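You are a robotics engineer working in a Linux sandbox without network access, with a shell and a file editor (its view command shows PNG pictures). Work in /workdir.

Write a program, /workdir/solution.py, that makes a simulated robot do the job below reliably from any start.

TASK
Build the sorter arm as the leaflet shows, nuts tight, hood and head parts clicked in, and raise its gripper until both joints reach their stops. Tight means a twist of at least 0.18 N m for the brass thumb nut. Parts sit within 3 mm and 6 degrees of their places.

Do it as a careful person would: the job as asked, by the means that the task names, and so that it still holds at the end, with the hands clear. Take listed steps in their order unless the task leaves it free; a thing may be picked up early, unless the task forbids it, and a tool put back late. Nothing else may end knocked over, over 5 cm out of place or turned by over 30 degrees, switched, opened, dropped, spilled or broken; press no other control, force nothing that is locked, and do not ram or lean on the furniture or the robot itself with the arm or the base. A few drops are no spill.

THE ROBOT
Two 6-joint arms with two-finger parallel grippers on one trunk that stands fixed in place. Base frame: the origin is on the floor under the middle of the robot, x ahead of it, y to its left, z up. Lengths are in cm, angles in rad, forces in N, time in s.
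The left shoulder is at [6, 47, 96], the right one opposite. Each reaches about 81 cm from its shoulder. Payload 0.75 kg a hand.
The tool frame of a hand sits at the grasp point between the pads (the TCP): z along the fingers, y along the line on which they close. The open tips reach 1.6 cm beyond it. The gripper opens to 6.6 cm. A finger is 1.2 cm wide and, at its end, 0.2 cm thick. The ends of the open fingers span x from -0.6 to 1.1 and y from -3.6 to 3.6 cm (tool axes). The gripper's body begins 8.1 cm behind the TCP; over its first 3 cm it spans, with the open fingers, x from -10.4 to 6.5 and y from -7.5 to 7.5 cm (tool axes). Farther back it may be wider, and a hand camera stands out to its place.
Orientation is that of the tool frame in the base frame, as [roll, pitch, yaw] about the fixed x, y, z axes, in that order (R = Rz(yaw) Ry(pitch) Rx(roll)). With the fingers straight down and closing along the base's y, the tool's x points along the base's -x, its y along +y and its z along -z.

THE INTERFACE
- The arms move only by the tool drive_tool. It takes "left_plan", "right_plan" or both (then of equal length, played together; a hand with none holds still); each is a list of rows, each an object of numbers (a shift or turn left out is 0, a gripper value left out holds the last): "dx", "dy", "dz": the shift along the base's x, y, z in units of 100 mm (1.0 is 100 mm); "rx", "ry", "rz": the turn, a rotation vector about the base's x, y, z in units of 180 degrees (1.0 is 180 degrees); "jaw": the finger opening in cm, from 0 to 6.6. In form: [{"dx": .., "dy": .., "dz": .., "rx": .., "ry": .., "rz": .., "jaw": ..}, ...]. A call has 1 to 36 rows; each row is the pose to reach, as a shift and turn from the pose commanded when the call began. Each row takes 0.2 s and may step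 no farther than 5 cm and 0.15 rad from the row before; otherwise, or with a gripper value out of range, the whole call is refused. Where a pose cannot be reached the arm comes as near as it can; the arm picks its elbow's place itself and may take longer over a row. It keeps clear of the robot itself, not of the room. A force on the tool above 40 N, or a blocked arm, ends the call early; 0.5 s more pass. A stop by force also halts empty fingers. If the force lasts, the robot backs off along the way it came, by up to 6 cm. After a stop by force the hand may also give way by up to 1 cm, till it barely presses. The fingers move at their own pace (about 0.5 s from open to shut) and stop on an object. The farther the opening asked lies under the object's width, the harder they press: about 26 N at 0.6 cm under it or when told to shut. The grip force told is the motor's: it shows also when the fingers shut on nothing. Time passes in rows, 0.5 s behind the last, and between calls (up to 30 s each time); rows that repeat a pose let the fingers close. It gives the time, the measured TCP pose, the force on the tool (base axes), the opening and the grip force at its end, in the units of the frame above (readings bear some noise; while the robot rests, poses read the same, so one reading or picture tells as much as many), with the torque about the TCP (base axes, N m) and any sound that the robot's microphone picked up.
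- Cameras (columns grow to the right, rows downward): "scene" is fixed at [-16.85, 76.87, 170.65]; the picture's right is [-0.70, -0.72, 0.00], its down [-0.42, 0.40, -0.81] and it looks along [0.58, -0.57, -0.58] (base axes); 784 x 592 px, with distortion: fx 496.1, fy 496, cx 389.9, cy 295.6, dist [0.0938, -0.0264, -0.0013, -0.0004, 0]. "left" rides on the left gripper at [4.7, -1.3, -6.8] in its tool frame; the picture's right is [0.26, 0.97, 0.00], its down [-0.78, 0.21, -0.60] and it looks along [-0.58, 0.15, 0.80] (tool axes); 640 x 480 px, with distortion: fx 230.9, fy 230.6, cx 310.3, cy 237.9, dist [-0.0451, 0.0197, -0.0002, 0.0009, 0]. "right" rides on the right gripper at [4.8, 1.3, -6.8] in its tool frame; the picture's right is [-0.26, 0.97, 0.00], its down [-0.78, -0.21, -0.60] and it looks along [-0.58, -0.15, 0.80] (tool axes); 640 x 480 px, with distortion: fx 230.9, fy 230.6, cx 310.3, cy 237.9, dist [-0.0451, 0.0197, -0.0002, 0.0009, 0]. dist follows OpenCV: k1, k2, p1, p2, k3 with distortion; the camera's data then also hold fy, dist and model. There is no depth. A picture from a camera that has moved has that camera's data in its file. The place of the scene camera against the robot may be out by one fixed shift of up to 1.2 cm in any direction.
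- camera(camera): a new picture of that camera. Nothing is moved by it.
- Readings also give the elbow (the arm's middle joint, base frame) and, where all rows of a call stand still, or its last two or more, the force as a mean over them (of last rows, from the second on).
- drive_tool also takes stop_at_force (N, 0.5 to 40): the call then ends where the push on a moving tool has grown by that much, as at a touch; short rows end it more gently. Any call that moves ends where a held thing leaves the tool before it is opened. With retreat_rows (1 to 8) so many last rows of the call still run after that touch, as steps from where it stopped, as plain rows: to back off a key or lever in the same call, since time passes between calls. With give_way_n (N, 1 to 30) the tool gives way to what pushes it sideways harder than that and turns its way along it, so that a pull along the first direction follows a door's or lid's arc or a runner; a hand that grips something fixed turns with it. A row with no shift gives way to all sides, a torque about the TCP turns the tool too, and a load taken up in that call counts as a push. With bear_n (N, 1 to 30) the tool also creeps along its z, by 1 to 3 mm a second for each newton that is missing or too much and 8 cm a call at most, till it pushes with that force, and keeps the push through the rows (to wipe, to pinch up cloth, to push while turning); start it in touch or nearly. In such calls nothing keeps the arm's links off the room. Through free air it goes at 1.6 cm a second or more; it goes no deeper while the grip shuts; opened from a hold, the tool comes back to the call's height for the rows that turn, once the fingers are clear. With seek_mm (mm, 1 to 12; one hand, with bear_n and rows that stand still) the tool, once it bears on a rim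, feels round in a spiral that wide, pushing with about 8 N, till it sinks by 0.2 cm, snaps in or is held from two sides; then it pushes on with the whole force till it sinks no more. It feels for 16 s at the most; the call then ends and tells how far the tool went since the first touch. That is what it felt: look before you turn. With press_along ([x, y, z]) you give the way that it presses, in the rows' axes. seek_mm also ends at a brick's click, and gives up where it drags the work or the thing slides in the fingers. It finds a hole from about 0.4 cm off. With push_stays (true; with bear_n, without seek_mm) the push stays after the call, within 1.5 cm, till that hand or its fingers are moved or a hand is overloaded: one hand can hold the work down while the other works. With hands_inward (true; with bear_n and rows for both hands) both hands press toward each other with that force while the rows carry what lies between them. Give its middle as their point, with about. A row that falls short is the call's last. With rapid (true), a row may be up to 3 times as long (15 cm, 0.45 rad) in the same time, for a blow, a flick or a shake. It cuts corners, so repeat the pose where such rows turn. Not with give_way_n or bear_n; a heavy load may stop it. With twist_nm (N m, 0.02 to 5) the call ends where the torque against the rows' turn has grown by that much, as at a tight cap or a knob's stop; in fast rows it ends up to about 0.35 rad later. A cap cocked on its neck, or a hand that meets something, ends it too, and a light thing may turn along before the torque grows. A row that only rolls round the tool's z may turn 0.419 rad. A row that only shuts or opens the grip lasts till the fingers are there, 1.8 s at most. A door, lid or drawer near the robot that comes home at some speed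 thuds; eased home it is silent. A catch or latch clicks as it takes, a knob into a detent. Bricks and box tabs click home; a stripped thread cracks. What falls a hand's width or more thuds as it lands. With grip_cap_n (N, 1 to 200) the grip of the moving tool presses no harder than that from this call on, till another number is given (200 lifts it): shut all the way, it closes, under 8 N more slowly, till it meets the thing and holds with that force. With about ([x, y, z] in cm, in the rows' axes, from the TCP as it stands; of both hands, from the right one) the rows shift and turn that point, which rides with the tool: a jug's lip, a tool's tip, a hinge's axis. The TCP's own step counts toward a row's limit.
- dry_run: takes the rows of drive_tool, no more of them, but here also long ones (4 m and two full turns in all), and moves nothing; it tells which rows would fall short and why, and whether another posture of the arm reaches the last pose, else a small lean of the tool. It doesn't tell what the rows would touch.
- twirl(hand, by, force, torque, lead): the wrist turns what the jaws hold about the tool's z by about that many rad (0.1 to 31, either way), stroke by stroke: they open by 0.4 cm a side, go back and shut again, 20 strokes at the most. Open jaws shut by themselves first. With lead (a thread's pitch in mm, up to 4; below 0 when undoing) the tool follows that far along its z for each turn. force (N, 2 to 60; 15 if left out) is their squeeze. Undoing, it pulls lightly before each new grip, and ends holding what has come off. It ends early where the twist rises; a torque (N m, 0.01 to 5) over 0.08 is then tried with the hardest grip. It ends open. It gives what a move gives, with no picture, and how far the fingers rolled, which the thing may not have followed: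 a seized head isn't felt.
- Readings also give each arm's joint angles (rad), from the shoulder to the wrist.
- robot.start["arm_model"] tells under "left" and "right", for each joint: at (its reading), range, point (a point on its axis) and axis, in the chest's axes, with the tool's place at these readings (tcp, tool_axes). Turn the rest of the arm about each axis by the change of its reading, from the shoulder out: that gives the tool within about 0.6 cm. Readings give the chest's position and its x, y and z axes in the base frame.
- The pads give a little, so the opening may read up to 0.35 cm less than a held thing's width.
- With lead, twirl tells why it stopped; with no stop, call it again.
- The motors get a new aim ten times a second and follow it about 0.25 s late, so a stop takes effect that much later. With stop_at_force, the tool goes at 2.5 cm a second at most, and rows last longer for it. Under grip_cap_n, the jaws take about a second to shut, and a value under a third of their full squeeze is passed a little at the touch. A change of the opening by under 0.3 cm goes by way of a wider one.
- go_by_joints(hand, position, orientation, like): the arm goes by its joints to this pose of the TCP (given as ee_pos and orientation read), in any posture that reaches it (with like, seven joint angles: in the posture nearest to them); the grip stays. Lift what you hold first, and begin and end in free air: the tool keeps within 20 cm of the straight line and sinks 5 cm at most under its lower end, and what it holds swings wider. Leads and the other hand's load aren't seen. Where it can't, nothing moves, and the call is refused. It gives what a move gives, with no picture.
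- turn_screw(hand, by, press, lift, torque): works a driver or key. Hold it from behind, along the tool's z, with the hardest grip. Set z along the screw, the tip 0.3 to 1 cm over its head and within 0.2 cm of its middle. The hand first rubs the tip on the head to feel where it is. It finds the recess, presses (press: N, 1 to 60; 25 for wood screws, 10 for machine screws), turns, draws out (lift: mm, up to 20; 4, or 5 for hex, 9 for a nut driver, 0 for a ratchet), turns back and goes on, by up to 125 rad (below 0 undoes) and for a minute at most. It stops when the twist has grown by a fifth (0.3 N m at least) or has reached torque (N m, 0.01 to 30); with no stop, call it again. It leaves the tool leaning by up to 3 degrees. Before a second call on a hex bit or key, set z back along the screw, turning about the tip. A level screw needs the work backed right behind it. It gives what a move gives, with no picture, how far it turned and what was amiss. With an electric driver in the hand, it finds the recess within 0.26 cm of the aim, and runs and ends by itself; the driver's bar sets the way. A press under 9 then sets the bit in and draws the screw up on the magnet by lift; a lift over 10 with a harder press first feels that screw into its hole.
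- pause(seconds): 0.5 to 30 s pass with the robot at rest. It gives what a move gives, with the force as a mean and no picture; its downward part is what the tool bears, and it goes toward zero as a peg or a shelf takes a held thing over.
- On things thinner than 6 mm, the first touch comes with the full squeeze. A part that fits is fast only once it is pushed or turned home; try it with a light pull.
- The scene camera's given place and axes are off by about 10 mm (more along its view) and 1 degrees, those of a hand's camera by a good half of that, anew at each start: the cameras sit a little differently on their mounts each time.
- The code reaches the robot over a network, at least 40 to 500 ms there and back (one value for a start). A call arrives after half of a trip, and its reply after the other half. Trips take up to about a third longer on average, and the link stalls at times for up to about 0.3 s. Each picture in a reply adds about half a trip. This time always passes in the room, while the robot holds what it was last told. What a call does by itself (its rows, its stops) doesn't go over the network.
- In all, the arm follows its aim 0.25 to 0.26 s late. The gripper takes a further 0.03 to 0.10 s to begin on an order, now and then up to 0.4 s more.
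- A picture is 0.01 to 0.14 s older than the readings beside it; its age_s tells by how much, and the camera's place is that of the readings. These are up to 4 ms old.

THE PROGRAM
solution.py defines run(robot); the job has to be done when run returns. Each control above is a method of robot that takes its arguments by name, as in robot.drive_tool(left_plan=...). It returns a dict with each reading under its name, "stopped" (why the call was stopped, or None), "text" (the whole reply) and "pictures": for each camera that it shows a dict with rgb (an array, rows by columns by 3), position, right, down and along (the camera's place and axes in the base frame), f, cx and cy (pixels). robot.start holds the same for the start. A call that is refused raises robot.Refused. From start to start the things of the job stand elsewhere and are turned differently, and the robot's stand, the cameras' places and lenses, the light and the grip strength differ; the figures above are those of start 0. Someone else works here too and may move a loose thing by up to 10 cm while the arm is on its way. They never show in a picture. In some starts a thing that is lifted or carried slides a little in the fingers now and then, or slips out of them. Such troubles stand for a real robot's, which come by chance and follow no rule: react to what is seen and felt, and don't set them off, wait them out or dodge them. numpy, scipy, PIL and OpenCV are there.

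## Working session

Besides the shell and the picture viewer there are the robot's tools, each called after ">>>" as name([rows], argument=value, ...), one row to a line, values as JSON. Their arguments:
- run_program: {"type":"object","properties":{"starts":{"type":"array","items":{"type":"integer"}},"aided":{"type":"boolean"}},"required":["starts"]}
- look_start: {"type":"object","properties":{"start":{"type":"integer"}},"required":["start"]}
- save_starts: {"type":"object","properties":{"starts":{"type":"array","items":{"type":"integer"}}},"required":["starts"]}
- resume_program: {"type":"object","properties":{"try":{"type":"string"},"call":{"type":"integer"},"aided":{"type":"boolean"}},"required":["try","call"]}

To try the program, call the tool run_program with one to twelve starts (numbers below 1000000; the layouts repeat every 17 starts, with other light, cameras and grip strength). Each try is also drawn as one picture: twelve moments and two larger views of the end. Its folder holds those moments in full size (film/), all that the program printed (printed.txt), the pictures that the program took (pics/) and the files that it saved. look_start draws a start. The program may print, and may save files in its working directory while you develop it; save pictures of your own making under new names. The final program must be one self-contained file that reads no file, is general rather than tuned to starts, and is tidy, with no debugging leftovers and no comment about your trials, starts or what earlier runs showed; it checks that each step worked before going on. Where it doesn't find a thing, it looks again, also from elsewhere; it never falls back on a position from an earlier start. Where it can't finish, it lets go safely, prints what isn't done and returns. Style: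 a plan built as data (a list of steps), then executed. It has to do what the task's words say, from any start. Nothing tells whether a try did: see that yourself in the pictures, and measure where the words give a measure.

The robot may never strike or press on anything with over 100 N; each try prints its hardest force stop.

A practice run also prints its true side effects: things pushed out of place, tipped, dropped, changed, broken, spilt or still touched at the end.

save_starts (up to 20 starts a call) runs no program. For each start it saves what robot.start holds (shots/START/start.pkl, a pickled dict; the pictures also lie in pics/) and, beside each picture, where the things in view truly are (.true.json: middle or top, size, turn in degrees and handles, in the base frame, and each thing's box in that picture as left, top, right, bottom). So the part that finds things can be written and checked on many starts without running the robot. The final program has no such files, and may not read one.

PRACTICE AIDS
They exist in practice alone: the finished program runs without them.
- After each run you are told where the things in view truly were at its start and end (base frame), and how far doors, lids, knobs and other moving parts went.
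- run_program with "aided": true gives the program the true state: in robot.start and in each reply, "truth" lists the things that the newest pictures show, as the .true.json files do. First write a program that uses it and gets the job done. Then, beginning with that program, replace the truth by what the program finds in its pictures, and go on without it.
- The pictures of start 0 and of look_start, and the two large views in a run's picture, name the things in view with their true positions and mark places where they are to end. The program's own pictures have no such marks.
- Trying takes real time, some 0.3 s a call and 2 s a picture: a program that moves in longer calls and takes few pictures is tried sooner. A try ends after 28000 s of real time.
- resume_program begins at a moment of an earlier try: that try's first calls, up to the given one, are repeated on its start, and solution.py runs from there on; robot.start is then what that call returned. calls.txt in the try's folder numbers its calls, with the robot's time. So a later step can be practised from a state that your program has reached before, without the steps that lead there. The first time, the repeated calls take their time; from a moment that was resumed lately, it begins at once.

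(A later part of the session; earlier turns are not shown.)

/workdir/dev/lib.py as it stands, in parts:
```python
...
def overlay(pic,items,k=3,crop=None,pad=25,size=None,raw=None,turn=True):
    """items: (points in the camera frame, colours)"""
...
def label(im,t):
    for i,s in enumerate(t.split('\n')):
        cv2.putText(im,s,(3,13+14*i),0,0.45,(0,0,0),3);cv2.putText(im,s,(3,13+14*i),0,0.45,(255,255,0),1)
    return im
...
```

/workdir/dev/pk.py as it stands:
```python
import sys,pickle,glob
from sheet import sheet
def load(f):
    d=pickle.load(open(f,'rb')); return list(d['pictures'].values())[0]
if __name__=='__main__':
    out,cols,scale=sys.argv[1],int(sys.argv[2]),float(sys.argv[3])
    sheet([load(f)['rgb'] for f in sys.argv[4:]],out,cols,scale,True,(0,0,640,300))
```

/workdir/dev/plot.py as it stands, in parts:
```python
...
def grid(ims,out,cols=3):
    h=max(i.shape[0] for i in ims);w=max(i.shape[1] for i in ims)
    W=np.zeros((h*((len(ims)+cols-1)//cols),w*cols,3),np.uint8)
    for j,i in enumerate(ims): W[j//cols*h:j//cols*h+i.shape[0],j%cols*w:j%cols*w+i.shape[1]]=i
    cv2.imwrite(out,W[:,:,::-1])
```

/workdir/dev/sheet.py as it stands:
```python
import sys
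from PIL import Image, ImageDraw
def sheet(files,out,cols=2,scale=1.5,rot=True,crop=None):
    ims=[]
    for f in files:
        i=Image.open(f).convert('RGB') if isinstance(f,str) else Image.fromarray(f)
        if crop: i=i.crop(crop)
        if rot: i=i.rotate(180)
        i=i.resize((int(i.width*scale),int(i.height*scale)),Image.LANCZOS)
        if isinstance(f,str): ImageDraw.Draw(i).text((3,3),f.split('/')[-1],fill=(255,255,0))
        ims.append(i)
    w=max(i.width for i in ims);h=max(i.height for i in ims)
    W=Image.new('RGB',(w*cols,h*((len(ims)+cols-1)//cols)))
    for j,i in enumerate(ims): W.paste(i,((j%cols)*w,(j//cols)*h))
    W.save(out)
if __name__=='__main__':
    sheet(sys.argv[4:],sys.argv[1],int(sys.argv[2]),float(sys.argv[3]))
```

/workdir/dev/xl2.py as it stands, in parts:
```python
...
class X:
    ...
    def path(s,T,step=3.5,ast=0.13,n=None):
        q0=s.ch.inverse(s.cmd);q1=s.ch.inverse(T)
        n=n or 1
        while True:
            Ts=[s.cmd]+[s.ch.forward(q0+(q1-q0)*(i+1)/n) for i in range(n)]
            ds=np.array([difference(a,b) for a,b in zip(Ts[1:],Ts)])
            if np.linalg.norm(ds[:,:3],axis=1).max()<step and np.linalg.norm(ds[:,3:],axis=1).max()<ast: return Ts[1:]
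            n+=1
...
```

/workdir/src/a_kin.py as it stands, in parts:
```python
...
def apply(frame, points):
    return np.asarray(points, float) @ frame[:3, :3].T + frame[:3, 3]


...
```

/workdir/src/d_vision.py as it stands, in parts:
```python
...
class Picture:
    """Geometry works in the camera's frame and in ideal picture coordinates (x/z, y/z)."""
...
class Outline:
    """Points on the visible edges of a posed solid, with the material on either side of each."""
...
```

```bash
cd /workdir && cat dev/lib.py dev/log.py dev/xl2.py dev/e6.py
```

```text
import sys,pickle,glob,time,json
sys.path.insert(0,'/workdir/dev')
def _load(*names):
    for n in names:
        f=glob.glob(f'/workdir/src/{n}_*.py')[0]
        exec(compile(open(f).read(),f,'exec'),globals())
import os
_load(*[n for n in os.environ.get('MODS','abcdefgh') if glob.glob(f'/workdir/src/{n}_*.py')])
from rd import read_log, rgb as withrgb
from sheet import sheet
from plot import panel, grid
np.set_printoptions(precision=2,suppress=True,linewidth=200)
def campose(p):
    u,_,vt=np.linalg.svd(np.array([p['right'],p['down'],p['along']],float).T); return pose(p['position'],u@vt)
def toolpose(r,side): return pose(r[side+'_ee_pos'],Rotation.from_euler('xyz',r[side+'_orientation']).as_matrix())
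def overlay(pic,items,k=3,crop=None,pad=25,size=None,raw=None,turn=True):
    """items: (points in the camera frame, colours)"""
    im=np.clip(pic.rgb if raw is None else raw,0,255).astype('u1')
    px=[pic.pixels(ideal_of(p)) for p,c in items]
    if crop is None: crop=(0,0,640,480)
    elif isinstance(crop,str):
        a=px[0] if len(px[0]) else np.array([[320,200]]); lo=a.min(0)-pad;hi=a.max(0)+pad
        if size: m=(lo+hi)/2;h=(hi-lo).max()/2;lo=m-h;hi=m+h
        crop=(*lo,*hi)
    if size: k=size/(crop[2]-crop[0])
    M=np.array([[k,0,-k*crop[0]],[0,k,-k*crop[1]]],float)
    im=cv2.warpAffine(im,M,(int(round((crop[2]-crop[0])*k)),int(round((crop[3]-crop[1])*k))),flags=cv2.INTER_CUBIC)
    for a,(p,c) in zip(px,items):
        c=np.broadcast_to(c,(len(a),3))
        for q,cc in zip(a,c): cv2.circle(im,(int((q[0]-crop[0])*k*16),int((q[1]-crop[1])*k*16)),int(16*(1.0 if k<3 else 1.3)),tuple(int(v) for v in cc),-1,cv2.LINE_AA,4)
    return im[::-1,::-1].copy() if turn else im
def fitdots(f):
    if not hasattr(f,'agree') or len(f.agree)!=len(f.outline.points): return (np.zeros((0,3)),(0,0,0))
    return (apply(f.frame,f.outline.points),np.where((f.agree>0.2)[:,None],(0,255,0),np.where((f.outline.telling>0)[:,None],(255,0,255),(0,200,255))))
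def label(im,t):
    for i,s in enumerate(t.split('\n')):
        cv2.putText(im,s,(3,13+14*i),0,0.45,(0,0,0),3);cv2.putText(im,s,(3,13+14*i),0,0.45,(255,255,0),1)
    return im
def bundle(make,par,free,views,iters=6,reaches=None,psig=0.5,verbose=True):
    """views: dicts pic, frame (solid in the camera), others(callable or list), sig; fits the free parameters and all the frames"""
    names=list(free); p0=np.array([par[n] for n in names])
    for it in range(iters):
        reach=(reaches or [4,4,3,3,2,2,2,2,2,2])[it]
        S=Solid(make(par)); dC=[]
        for n in names:
            q=dict(par);q[n]+=1e-3; dC.append((np.concatenate([np.r_[p[1],p[2]] for p in make(q)])-S.corners)/1e-3)
        dC=np.array(dC); K=len(names); A=np.eye(K)/psig**2; b=(p0-np.array([par[n] for n in names]))/psig**2; back=[]; rs=[]
        for v in views:
            pic=v['pic']; o=Outline(pic,S,v['frame'],v.get('others',()),2.5)
            if len(o.points)<10: back.append(None); continue
            off,q=o.measure(pic,v['frame'],reach)
            if 'mask' in v: q=q*v['mask'](o)
            P=apply(v['frame'],o.points); al=(ideal_of(P)*o.normal).sum(1); rate=np.c_[o.normal,-al]*(pic.focal/P[:,2:])
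            c=P.mean(0); Jv=np.c_[rate,np.cross(P-c,rate)]; e=S.edges[o.edge]
            dP=dC[:,e[:,0]]*(1-o.share)[:,None]+dC[:,e[:,1]]*o.share[:,None]
            Jp=np.einsum('knj,nj->nk',dP,rate@v['frame'][:3,:3])
            w=q/(1+(off/(0.4*reach))**2)**2; rs.append(off[q>0.3])
            H=(Jv.T*w)@Jv+np.diag(1/np.array(v.get('sig',[1,1,1,.1,.1,.1]))**2); B=(Jv.T*w)@Jp; g=(Jv.T*w)@off; Hi=np.linalg.inv(H)
            A+=(Jp.T*w)@Jp-B.T@Hi@B; b+=(Jp.T*w)@off-B.T@Hi@g; back.append((Hi,B,g,c))
        d=np.linalg.solve(A,b)
        for n,x in zip(names,d): par[n]+=x
        for v,k in zip(views,back):
            if k is None: continue
            s=k[0]@(k[2]-k[1]@d); v['frame']=nudged(pose(k[3]),s)@pose(-k[3])@v['frame']
        if verbose: print('it',it,'median |r|',np.median(abs(np.concatenate(rs))).round(3),len(np.concatenate(rs)))
    sd=np.sqrt(np.diag(np.linalg.inv(A)))
    print('  '.join(f'{n}={par[n]:.2f}'+(f'(~{s:.2f})' if s>0.03 else '') for n,s in zip(names,sd)))
    return par
def joints(r,side): return np.array(r[side+'_joint angles'])[[0,1,3,4,5,6]]
def chain(side): return Chain([6,47 if side=='left' else -47,96],-1 if side=='left' else 1)
def truebase(r):
    b=[t for t in r['truth'] if t['name']=='sorter arm base'][0]
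    return pose([*b['centre'][:2],75],rot_z(b['yaw']*DEG))
def shots_of(L):
    """yields (entry, side, picture data, last readings)"""
    last=None
    for e in L:
        if 'left_finger_gap' in e['r']: last=e['r']
        if e['name']=='camera':
            s=e['kw']['camera']; yield e,s,withrgb(e['r']['pictures'][s]),last


import pickle as _pk, time as _time, os as _os
class Logged:
    """dev wrapper: records every call"""
    def __init__(s,robot):
        s._r=robot; s.start=robot.start; s.Refused=robot.Refused; s.n=0; s.tag=''
        s.f=open('log.pkl','wb'); s._put('start',{},robot.start,0)
    def _put(s,name,kw,r,dt):
        d={k:v for k,v in r.items() if k!='pictures'}
        if r.get('pictures'):
            d['pictures']={c:{**{k:v for k,v in p.items() if k!='rgb'},'png':cv2.imencode('.png',p['rgb'])[1]} for c,p in r['pictures'].items()}
        _pk.dump(dict(n=s.n,name=name,kw=kw,r=d,dt=dt,tag=s.tag),s.f); s.f.flush()
    def __getattr__(s,name):
        fn=getattr(s._r,name)
        def call(**kw):
            t=_time.time(); s.n+=1
            r=fn(**kw); s._put(name,kw,r,_time.time()-t); s.reply=r; return r
        return call

DOWN=np.array([[-1.,0,0],[0,1,0],[0,0,-1]])
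class X:
    def __init__(s,robot,side):
        s.r=robot;s.side=side;s.ch=Chain([6,47 if side=='left' else -47,96],-1 if side=='left' else 1)
        s.last=robot.start; s.cmd=s.read()
    def read(s,r=None):
        r=r or s.last
        return pose(r[s.side+'_ee_pos'],Rotation.from_euler('xyz',r[s.side+'_orientation']).as_matrix())
    def sync(s,T):
        s.last=s.r.go_by_joints(hand=s.side,position=[float(v) for v in T[:3,3]],orientation=[float(v) for v in Rotation.from_matrix(T[:3,:3]).as_euler('xyz')]); s.cmd=T
    def rows(s,Ts,jaw=None):
        out=[]
        for T in Ts:
            d=difference(T,s.cmd); row=dict(zip(('dx','dy','dz','rx','ry','rz'),map(float,np.r_[d[:3]/10,d[3:]/np.pi])))
            if jaw is not None: row['jaw']=jaw
            out.append(row)
        s.cmd=Ts[-1]
        return out
    def path(s,T,step=3.5,ast=0.13,n=None):
        q0=s.ch.inverse(s.cmd);q1=s.ch.inverse(T)
        n=n or 1
        while True:
            Ts=[s.cmd]+[s.ch.forward(q0+(q1-q0)*(i+1)/n) for i in range(n)]
            ds=np.array([difference(a,b) for a,b in zip(Ts[1:],Ts)])
            if np.linalg.norm(ds[:,:3],axis=1).max()<step and np.linalg.norm(ds[:,3:],axis=1).max()<ast: return Ts[1:]
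            n+=1
    def go(s,T=None,jaw=None,hold=0,n=None,**kw):
        T=s.cmd if T is None else T
        Ts=s.path(T,n=n)+[T]*hold
        while Ts:
            c,Ts=Ts[:36],Ts[36:]
            s.last=s.r.drive_tool(**{s.side+'_plan':s.rows(c,jaw)},**kw)
            if s.last['stopped']: print('STOP',s.last['stopped']); break
        return s.last
    def snap(s): return s.r.camera(camera=s.side)
def run(robot):
    robot=Logged(robot)
    L=X(robot,'left');R=X(robot,'right')
    b=[t for t in robot.start['truth'] if t['name']=='sorter arm base'][0]
    B=pose([*b['centre'][:2],75],rot_z(b['yaw']*DEG))
    L.sync(pose([32,30,106],DOWN)); R.sync(pose([30,-30,106],DOWN))
    T=pose(apply(B,[-10,-3,17]),DOWN)
    L.go(shifted(T,[0,0,8])); L.go(T)
    q0=L.ch.inverse(T)
    for j,st in ((0,.005),(1,.008),(2,.008),(3,.008),(4,.008),(5,.008)):
        robot.tag=f'j{j}'
        for k in (-5,0,1,2,1,0,-1,-2,-3,-4,-3,-2,-1,0):
            q=q0.copy(); q[j]+=k*st; L.go(L.ch.forward(q)); L.snap()
    robot.tag='desc'
    for rep in range(5):
        L.go(shifted(T,[0,0,5])); L.go(shifted(T,[0,0,1]),n=4); L.snap(); L.go(shifted(T,[0,0,0]),n=(1,3,6,12,20)[rep]); L.snap()
    robot.tag='still'
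    L.snap(); L.snap()
```

```bash
cd /workdir && ls runs/008_start16 runs/008_start16/film | head -40; ls v | head -80; python - <<'E'
import json
t=json.load(open('shots/16/pics/000_scene.true.json')) if __import__('os').path.exists('shots/16/pics/000_scene.true.json') else None
print(t)
E
ls shots/16 shots/16/pics
```

```text
runs/008_start16:
calls.txt
film
film.png
log.pkl
pics
printed.txt
solution.py

runs/008_start16/film:
00_0s.png
01_11s.png
02_23s.png
03_35s.png
04_46s.png
05_58s.png
06_75s.png
07_87s.png
08_98s.png
09_110s.png
10_123s.png
11_131s.png
a.png
b.png
c.png
sc0.png
sc1.png
{'time_s': 0.0, 'things': [{'name': 'sorter arm base', 'centre': [36.5, 6.1, 81.4], 'size': [36.5, 18.0, 12.8], 'yaw': -90.0, 'tilt': 0, 'foot_top_z': [75.0, 87.8], 'box': [238, 341, 386, 422]}, {'name': 'large servo', 'centre': [39.4, 32.8, 76.6], 'size': [6.6, 5.2, 2.5], 'yaw': -12.0, 'tilt': 0, 'foot_top_z': [75.4, 77.9], 'box': [198, 389, 222, 413]}, {'name': 'servo strap', 'centre': [39.1, 44.5, 76.5], 'size': [12.4, 1.8, 0.6], 'yaw': -90.0, 'tilt': 0, 'foot_top_z': [76.2, 76.8], 'box': [151, 406, 189, 422]}, {'name': 'large servo', 'centre': [30.9, 35.5, 76.6], 'size': [6.6, 5.2, 2.5], 'yaw': 90.0, 'tilt': 0, 'foot_top_z': [75.4, 77.9], 'box': [190, 411, 221, 437]}, {'name': 'servo strap', 'centre': [44.1, 44.5, 76.5], 'size': [12.4, 1.8, 0.6], 'yaw': -90.0, 'tilt': 0, 'foot_top_z': [76.2, 76.8], 'box': [150, 395, 186, 411]}, {'name': 'turret servo', 'centre': [31.6, -18.6, 78.4], 'size': [2.2, 5.4, 6.0], 'yaw': -113.0, 'tilt': 0, 'foot_top_z': [75.4, 81.4], 'box': [395, 343, 404, 368]}, {'name': 'servo board', 'centre': [43.8, -18.6, 76.9], 'size': [6.0, 3.6, 1.6], 'yaw': 0.0, 'tilt': 5, 'foot_top_z': [76.0, 77.9], 'box': [373, 332, 391, 348]}, {'name': 'battery pack', 'centre':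 [29.9, -28.5, 76.4], 'size': [7.0, 3.4, 2.0], 'yaw': -90.0, 'tilt': 0, 'foot_top_z': [75.4, 77.4], 'box': [420, 350, 429, 364]}, {'name': 'brass thumb nut', 'centre': [30.0, 56.2, 75.7], 'size': [2.6, 2.6, 1.4], 'yaw': 150.0, 'tilt': 0, 'foot_top_z': [75.0, 76.4], 'box': [103, 455, 116, 467]}, {'name': 'brass thumb nut', 'centre': [23.5, 44.2, 75.7], 'size': [2.6, 2.6, 1.4], 'yaw': 134.0, 'tilt': 0, 'foot_top_z': [75.0, 76.4]}, {'name': 'board hood', 'centre': [38.4, -31.7, 76.9], 'size': [7.2, 4.8, 3.0], 'yaw': 52.0, 'tilt': 0, 'foot_top_z': [75.4, 78.4], 'box': [415, 327, 429, 345]}, {'name': 'wrist servo', 'centre': [24.8, -15.9, 76.6], 'size': [1.5, 3.6, 3.2], 'yaw': -25.0, 'tilt': 0, 'foot_top_z': [75.0, 78.2], 'box': [396, 371, 408, 377]}, {'name': 'wrist camera', 'centre': [39.5, -50.4, 77.2], 'size': [1.9, 2.6, 4.4], 'yaw': 111.0, 'tilt': 0, 'foot_top_z': [75.0, 79.4], 'box': [472, 310, 482, 326]}, {'name': 'claw gripper', 'centre': [29.7, -42.4, 76.5], 'size': [7.1, 4.2, 2.2], 'yaw': -108.0, 'tilt': 0, 'foot_top_z': [75.4, 77.6], 'box': [463, 336, 486, 349]}, {'name': 'upper arm', 'centre': [37.5, 10.2, 89.7], 'moves': 'turns', 'axis': [-1.0, 0.0, 0.0], 'pivot': [37.5, 14.8, 85.8], 'now': -0.0, 'shut_open': [0.0, 30.0], 'box': [268, 313, 316, 358]}, {'name': 'forearm', 'centre': [37.5, -1.8, 87.8], 'moves': 'turns', 'axis': [-1.0, 0.0, 0.0], 'pivot': [37.5, 4.8, 94.2], 'now': -0.0, 'shut_open': [0.0, 25.0], 'box': [304, 314, 373, 348]}]}
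shots/16:
pics
start.pkl

shots/16/pics:
000_left.json
000_left.png
000_left.true.json
000_right.json
000_right.png
000_right.true.json
000_scene.json
000_scene.png
000_scene.true.json
```

View /workdir/start0/pics/000_scene.png

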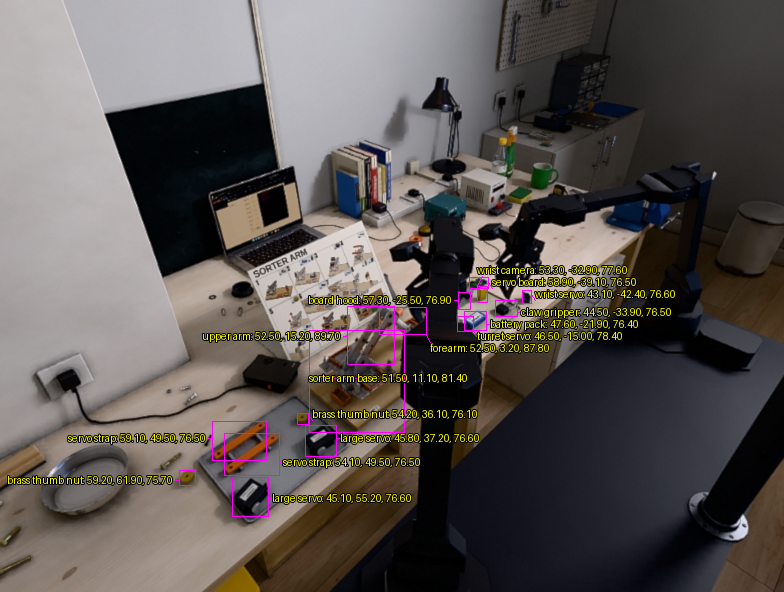

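```bash
cd /workdir && cat dev/rd.py dev/sheet.py dev/plot.py dev/e5.py; ls runs/005_start16 runs/005_start16/pics runs/007_start16/pics | head -120; cat dev/fitbase2.py; cat runs/008_start16/calls.txt | head
```

```text
import pickle, cv2, numpy as np
def read_log(run,pics=True):
    out=[]
    with open(f'/workdir/runs/{run}/log.pkl','rb') as f:
        while True:
            try: e=pickle.load(f)
            except (EOFError,pickle.UnpicklingError): break
            out.append(e)
    return out
def rgb(p):
    if 'rgb' not in p: p['rgb']=cv2.imdecode(p['png'],cv2.IMREAD_COLOR)
    return p
import sys
from PIL import Image, ImageDraw
def sheet(files,out,cols=2,scale=1.5,rot=True,crop=None):
    ims=[]
    for f in files:
        i=Image.open(f).convert('RGB') if isinstance(f,str) else Image.fromarray(f)
        if crop: i=i.crop(crop)
        if rot: i=i.rotate(180)
        i=i.resize((int(i.width*scale),int(i.height*scale)),Image.LANCZOS)
        if isinstance(f,str): ImageDraw.Draw(i).text((3,3),f.split('/')[-1],fill=(255,255,0))
        ims.append(i)
    w=max(i.width for i in ims);h=max(i.height for i in ims)
    W=Image.new('RGB',(w*cols,h*((len(ims)+cols-1)//cols)))
    for j,i in enumerate(ims): W.paste(i,((j%cols)*w,(j//cols)*h))
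    W.save(out)
if __name__=='__main__':
    sheet(sys.argv[4:],sys.argv[1],int(sys.argv[2]),float(sys.argv[3]))
import numpy as np, cv2
COL=[(200,0,0),(0,140,0),(0,0,220),(200,0,200),(0,160,200),(100,100,100),(0,0,0)]
def panel(series,title='',w=620,h=260,x=None,dots=True,lines=True):
    im=np.full((h,w,3),255,np.uint8)
    ys=np.concatenate([np.asarray(s,float).ravel() for s in series]); lo,hi=np.nanmin(ys),np.nanmax(ys); hi+=1e-9
    xs=[np.arange(len(s)) if x is None else np.asarray(x[i] if isinstance(x,list) else x,float) for i,s in enumerate(series)]
    x0=min(a.min() for a in xs); x1=max(a.max() for a in xs)+1e-9
    f=lambda a,b:(int(45+(a-x0)/(x1-x0)*(w-55)),int(h-20-(b-lo)/(hi-lo)*(h-40)))
    st=10**np.floor(np.log10((hi-lo)/2)); st*=2 if (hi-lo)/st>10 else 1
    for v in np.arange(np.ceil(lo/st)*st,hi,st):
        cv2.line(im,f(x0,v),f(x1,v),(150,150,150) if abs(v)<1e-9 else (225,225,225)); cv2.putText(im,f'{v:.3g}',(2,f(x0,v)[1]+4),0,0.38,(0,0,0))
    cv2.putText(im,f'{x0:.3g}',(45,h-4),0,0.38,(0,0,0));cv2.putText(im,f'{x1:.3g}',(w-45,h-4),0,0.38,(0,0,0))
    for k,(a,s) in enumerate(zip(xs,series)):
        p=[f(u,v) for u,v in zip(a,s) if np.isfinite(v)]
        if lines: cv2.polylines(im,[np.array(p)],False,COL[k%7],1,cv2.LINE_AA)
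        if dots:
            for q in p: cv2.circle(im,q,2,COL[k%7],-1)
    cv2.putText(im,title,(50,13),0,0.45,(0,0,0))
    return im
def grid(ims,out,cols=3):
    h=max(i.shape[0] for i in ims);w=max(i.shape[1] for i in ims)
    W=np.zeros((h*((len(ims)+cols-1)//cols),w*cols,3),np.uint8)
    for j,i in enumerate(ims): W[j//cols*h:j//cols*h+i.shape[0],j%cols*w:j%cols*w+i.shape[1]]=i
    cv2.imwrite(out,W[:,:,::-1])
def run(robot):
    robot=Logged(robot)
    L=X(robot,'left');R=X(robot,'right')
    rng=np.random.default_rng(0)
    L.sync(pose([35,35,100],DOWN)); print(L.last['text'])
    R.sync(pose([35,-35,100],DOWN))
    rec=[]
    def both(ql,qr,n=1,hold=0,tag=''):
        pl=L.path(L.ch.forward(ql),n=n); pr=R.path(R.ch.forward(qr),n=n)
        m=max(len(pl),len(pr))+hold
        pl+= [pl[-1]]*(m-len(pl)); pr+=[pr[-1]]*(m-len(pr))
        r=robot.drive_tool(left_plan=L.rows(pl),right_plan=R.rows(pr))
        rec.append((tag,ql.copy(),qr.copy(),r))
    ql=L.ch.inverse(pose([40,40,92],DOWN)); qr=R.ch.inverse(pose([48,-12,100],DOWN))
    both(ql,qr)
    # slow staircase up and down in all joints
    for sg,k in((1,14),(-1,24),(1,14)):
        for i in range(k):
            d=sg*0.004*np.array([1,1,-1,1,1,1]); ql=ql+d; qr=qr+d; both(ql,qr,tag='stair')
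    for i in range(3): both(ql,qr,hold=10,tag='wait')
    q0l,q0r=ql,qr
    for i in range(40):
        d=rng.normal(size=6)*rng.choice([0.01,0.03]); both(q0l+d,q0r+d,n=int(rng.choice([1,4])),tag='rand')
    _pk.dump(rec,open('rec.pkl','wb'))
    # fingers
    L.go(pose([50,45,84],DOWN)); R.go(pose([46,-55,86],DOWN))
    for j in (6.6,5,3.5,2,0.0):
        robot.tag=f'jaw{j}'
        L.go(jaw=j,hold=3); L.snap(); R.go(jaw=j,hold=3); R.snap()
    L.go(jaw=3.0,hold=2); R.go(jaw=6.6,hold=2)
    L.go(pose([35,35,104],DOWN)); R.go(pose([30,-35,104],DOWN))
    robot.tag='cross'
    for yaw in (0,-90,90):
        L.go(pose([26,6,106],rot_z(yaw*DEG)@DOWN))
        R.go(pose([26,-9,111],rot_z(90*DEG)@rot_y(-65*DEG)@DOWN),hold=1); R.snap()
        R.go(pose([26,-20,111],rot_z(90*DEG)@rot_y(-65*DEG)@DOWN),hold=1); R.snap()
runs/005_start16:
b00.pkl
b01.pkl
b02.pkl
b03.pkl
b04.pkl
b05.pkl
b06.pkl
b07.pkl
b08.pkl
b09.pkl
b10.pkl
b11.pkl
b12.pkl
b13.pkl
b14.pkl
b15.pkl
b16.pkl
b17.pkl
b18.pkl
b19.pkl
b20.pkl
calls.txt
film
film.png
pics
printed.txt
solution.py

runs/005_start16/pics:
000_left.json
000_left.png
000_right.json
000_right.png
000_scene.json
000_scene.png
003_left.json
003_left.png
006_left.json
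006_left.png
008_left.json
008_left.png
011_left.json
011_left.png
013_left.json
013_left.png
015_left.json
015_left.png
018_left.json
018_left.png
020_left.json
020_left.png
022_left.json
022_left.png
026_left.json
026_left.png
029_left.json
029_left.png
033_right.json
033_right.png
035_right.json
035_right.png
037_right.json
037_right.png
040_right.json
040_right.png
042_right.json
042_right.png
044_right.json
044_right.png
048_right.json
048_right.png
050_right.json
050_right.png
053_right.json
053_right.png
055_right.json
055_right.png

runs/007_start16/pics:
000_left.json
000_left.png
000_right.json
000_right.png
000_scene.json
000_scene.png
123_left.json
123_left.png
125_right.json
125_right.png
127_left.json
127_left.png
129_right.json
129_right.png
132_left.json
132_left.png
134_right.json
134_right.png
136_left.json
136_left.png
138_right.json
138_right.png
141_left.json
141_left.png
143_right.json
143_right.png
152_right.json
152_right.png
154_right.json
154_right.png
157_right.json
157_right.png
160_right.json
160_right.png
163_right.json
163_right.png
166_right.json
166_right.png
from models0 import *
from pk import load
par,frames=pickle.load(open('basefit.pkl','rb')); M=pickle.load(open('mount16.pkl','rb'))
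FS=Solid(fingers(6.6))
views=[]
for i,c in enumerate(frames):
    s='left' if i<11 else 'right'
    views.append(dict(pic=Picture(load(f'../runs/005_start16/b{i:02d}.pkl'),(0.11,0.16)),frame=c,others=[(FS,inv(M[s]))]))
S=Solid(base(par)); rng=np.random.default_rng(0)
for i,v in enumerate(views):
    f0=Fit(v['pic'],S,v['frame'],v['frame'],[1,1,1,.1,.1,.1],v['others'])
    if f0.score<0.55:
        s='left' if i<11 else 'right'
        g=inv(campose(load(f'../runs/005_start16/b{i:02d}.pkl')))@campose(load(f'../runs/005_start16/b{i-1:02d}.pkl'))@views[i-1]['frame']
        fs=[f0]+[Fit(v['pic'],S,nudged(pose(),rng.normal(size=6)*[.6,.6,.6,.02,.02,.02])@g,pose(),[2,2,2,.1,.1,.1],v['others'],search=20,reaches=(10,8,6,4,3,2)) for k in range(12)]
        b=max(fs,key=lambda f:f.score); print(i,f0.score,b.score); v['frame']=b.frame
par.update(x0=-8.75,y0=1.0,hy=1.0,ty=0.0,by=-6,py=-6,sx=5.25,pc=0.1)
free=[k for k in par if k not in ('pth','x0','y0','hy','by','py','sx','zp')]
bundle(base,par,free,views,iters=14,psig=0.3,reaches=[5,4,4,4,3,3,3,3,2,2,2,2,2,2],verbose=False)
bundle(base,par,free,views,iters=8,psig=0.3,reaches=[3,3,2,2,2,2,2,2],verbose=False)
pickle.dump((par,[v['frame'] for v in views]),open('basefit2.pkl','wb'))
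S=Solid(base(par)); ims=[];sc=[]
for i,v in enumerate(views):
    f=Fit(v['pic'],S,v['frame'],v['frame'],[1,1,1,.1,.1,.1],v['others']); sc.append(round(f.score,2))
    if i in (0,8,13,20): ims.append(overlay(v['pic'],[fitdots(f)],k=1.9,crop=(70,0,570,260)))
print(sc)
grid(ims,'../v/a.png',2)
1 1.2 s go_by_joints
2 2.9 s go_by_joints
3 4.6 s drive_tool
4 5.8 s drive_tool
5 6.7 s drive_tool
6 6.9 s camera
7 7.9 s drive_tool
8 8.1 s camera
9 9.0 s drive_tool
10 9.2 s camera
```

```bash
cd /workdir/dev && cat > v1.py <<'E'
from lib import *
from pk import load
par,frames=pickle.load(open('basefit2.pkl','rb'))
ims=[]
for i in (0,4,8,13,16,20):
    d=load(f'../runs/005_start16/b{i:02d}.pkl'); pic=Picture(d,(0.11,0.16))
    o=Outline(pic,BASE,frames[i],(),3)
    raw=255*(d['rgb']/255.)**0.7
    ims.append(overlay(pic,[(apply(frames[i],o.points[(o.inner==PLAIN)|(o.outer==PLAIN)]),(0,255,255))],k=1.4,crop=(40,0,600,300),raw=raw))
grid(ims,'../v/a.png',2)
E
python v1.py
```

```text
(no output)
```

View /workdir/v/a.png

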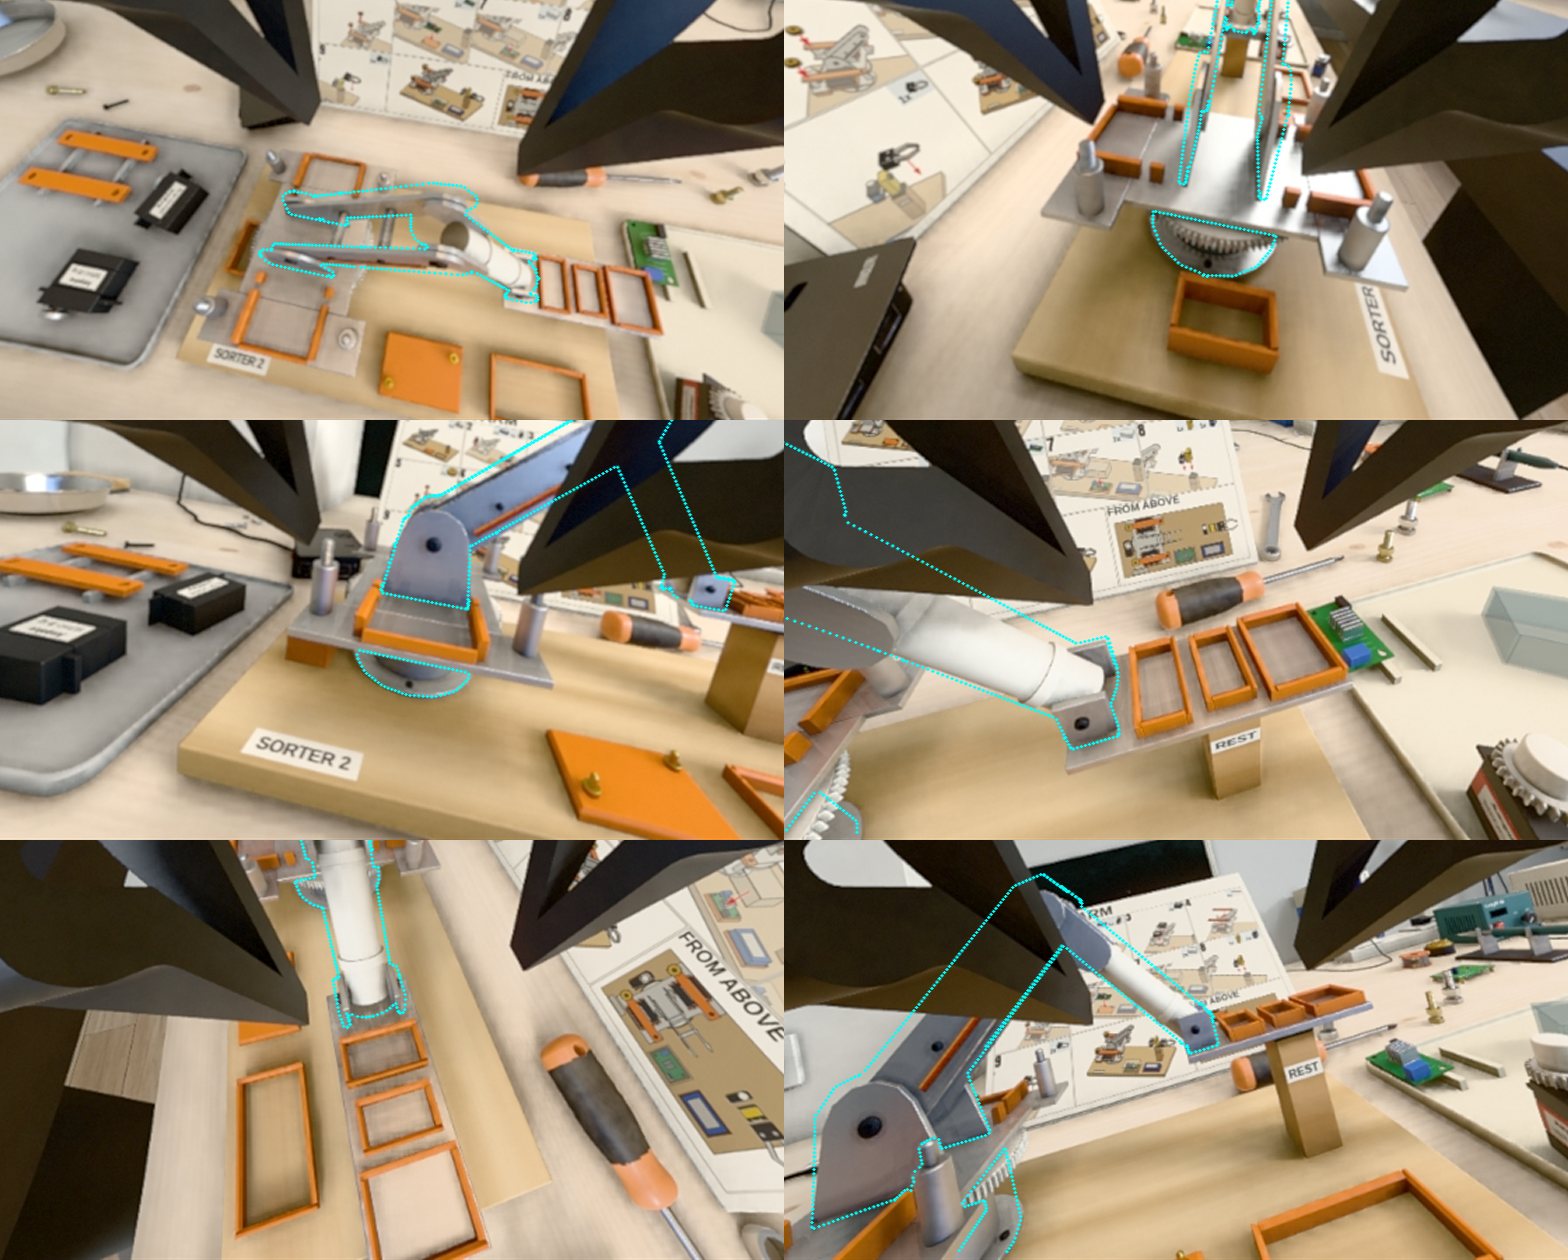

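```bash
cd /workdir/dev && cat > v2.py <<'E'
from lib import *
ims=[]
for s in range(17):
    r=pickle.load(open(f'../shots/{s}/start.pkl','rb'))
    for side in ('left','right'):
        if side=='left' and s%3: continue
        ims.append(label(cv2.resize(r['pictures'][side]['rgb'][::-1,::-1],(320,240),interpolation=cv2.INTER_AREA),f'{s}{side[0]}'))
grid(ims,'../v/a.png',6)
print(r.keys(), r['pictures']['left'].keys())
E
python v2.py
```

```text
dict_keys(['stopped', 'text', 't', 'left_ee_pos', 'left_orientation', 'left_wrist_force', 'left_torque', 'left_finger_gap', 'left_gripper_force', 'left_joint angles', 'left_elbow', 'right_ee_pos', 'right_orientation', 'right_wrist_force', 'right_torque', 'right_finger_gap', 'right_gripper_force', 'right_joint angles', 'right_elbow', 'chest position', 'chest axes', 'pictures', 'arm_model']) dict_keys(['position', 'right', 'down', 'along', 'f', 'cx', 'cy', 'fy', 'dist', 'model', 'age_s', 'rgb'])
```

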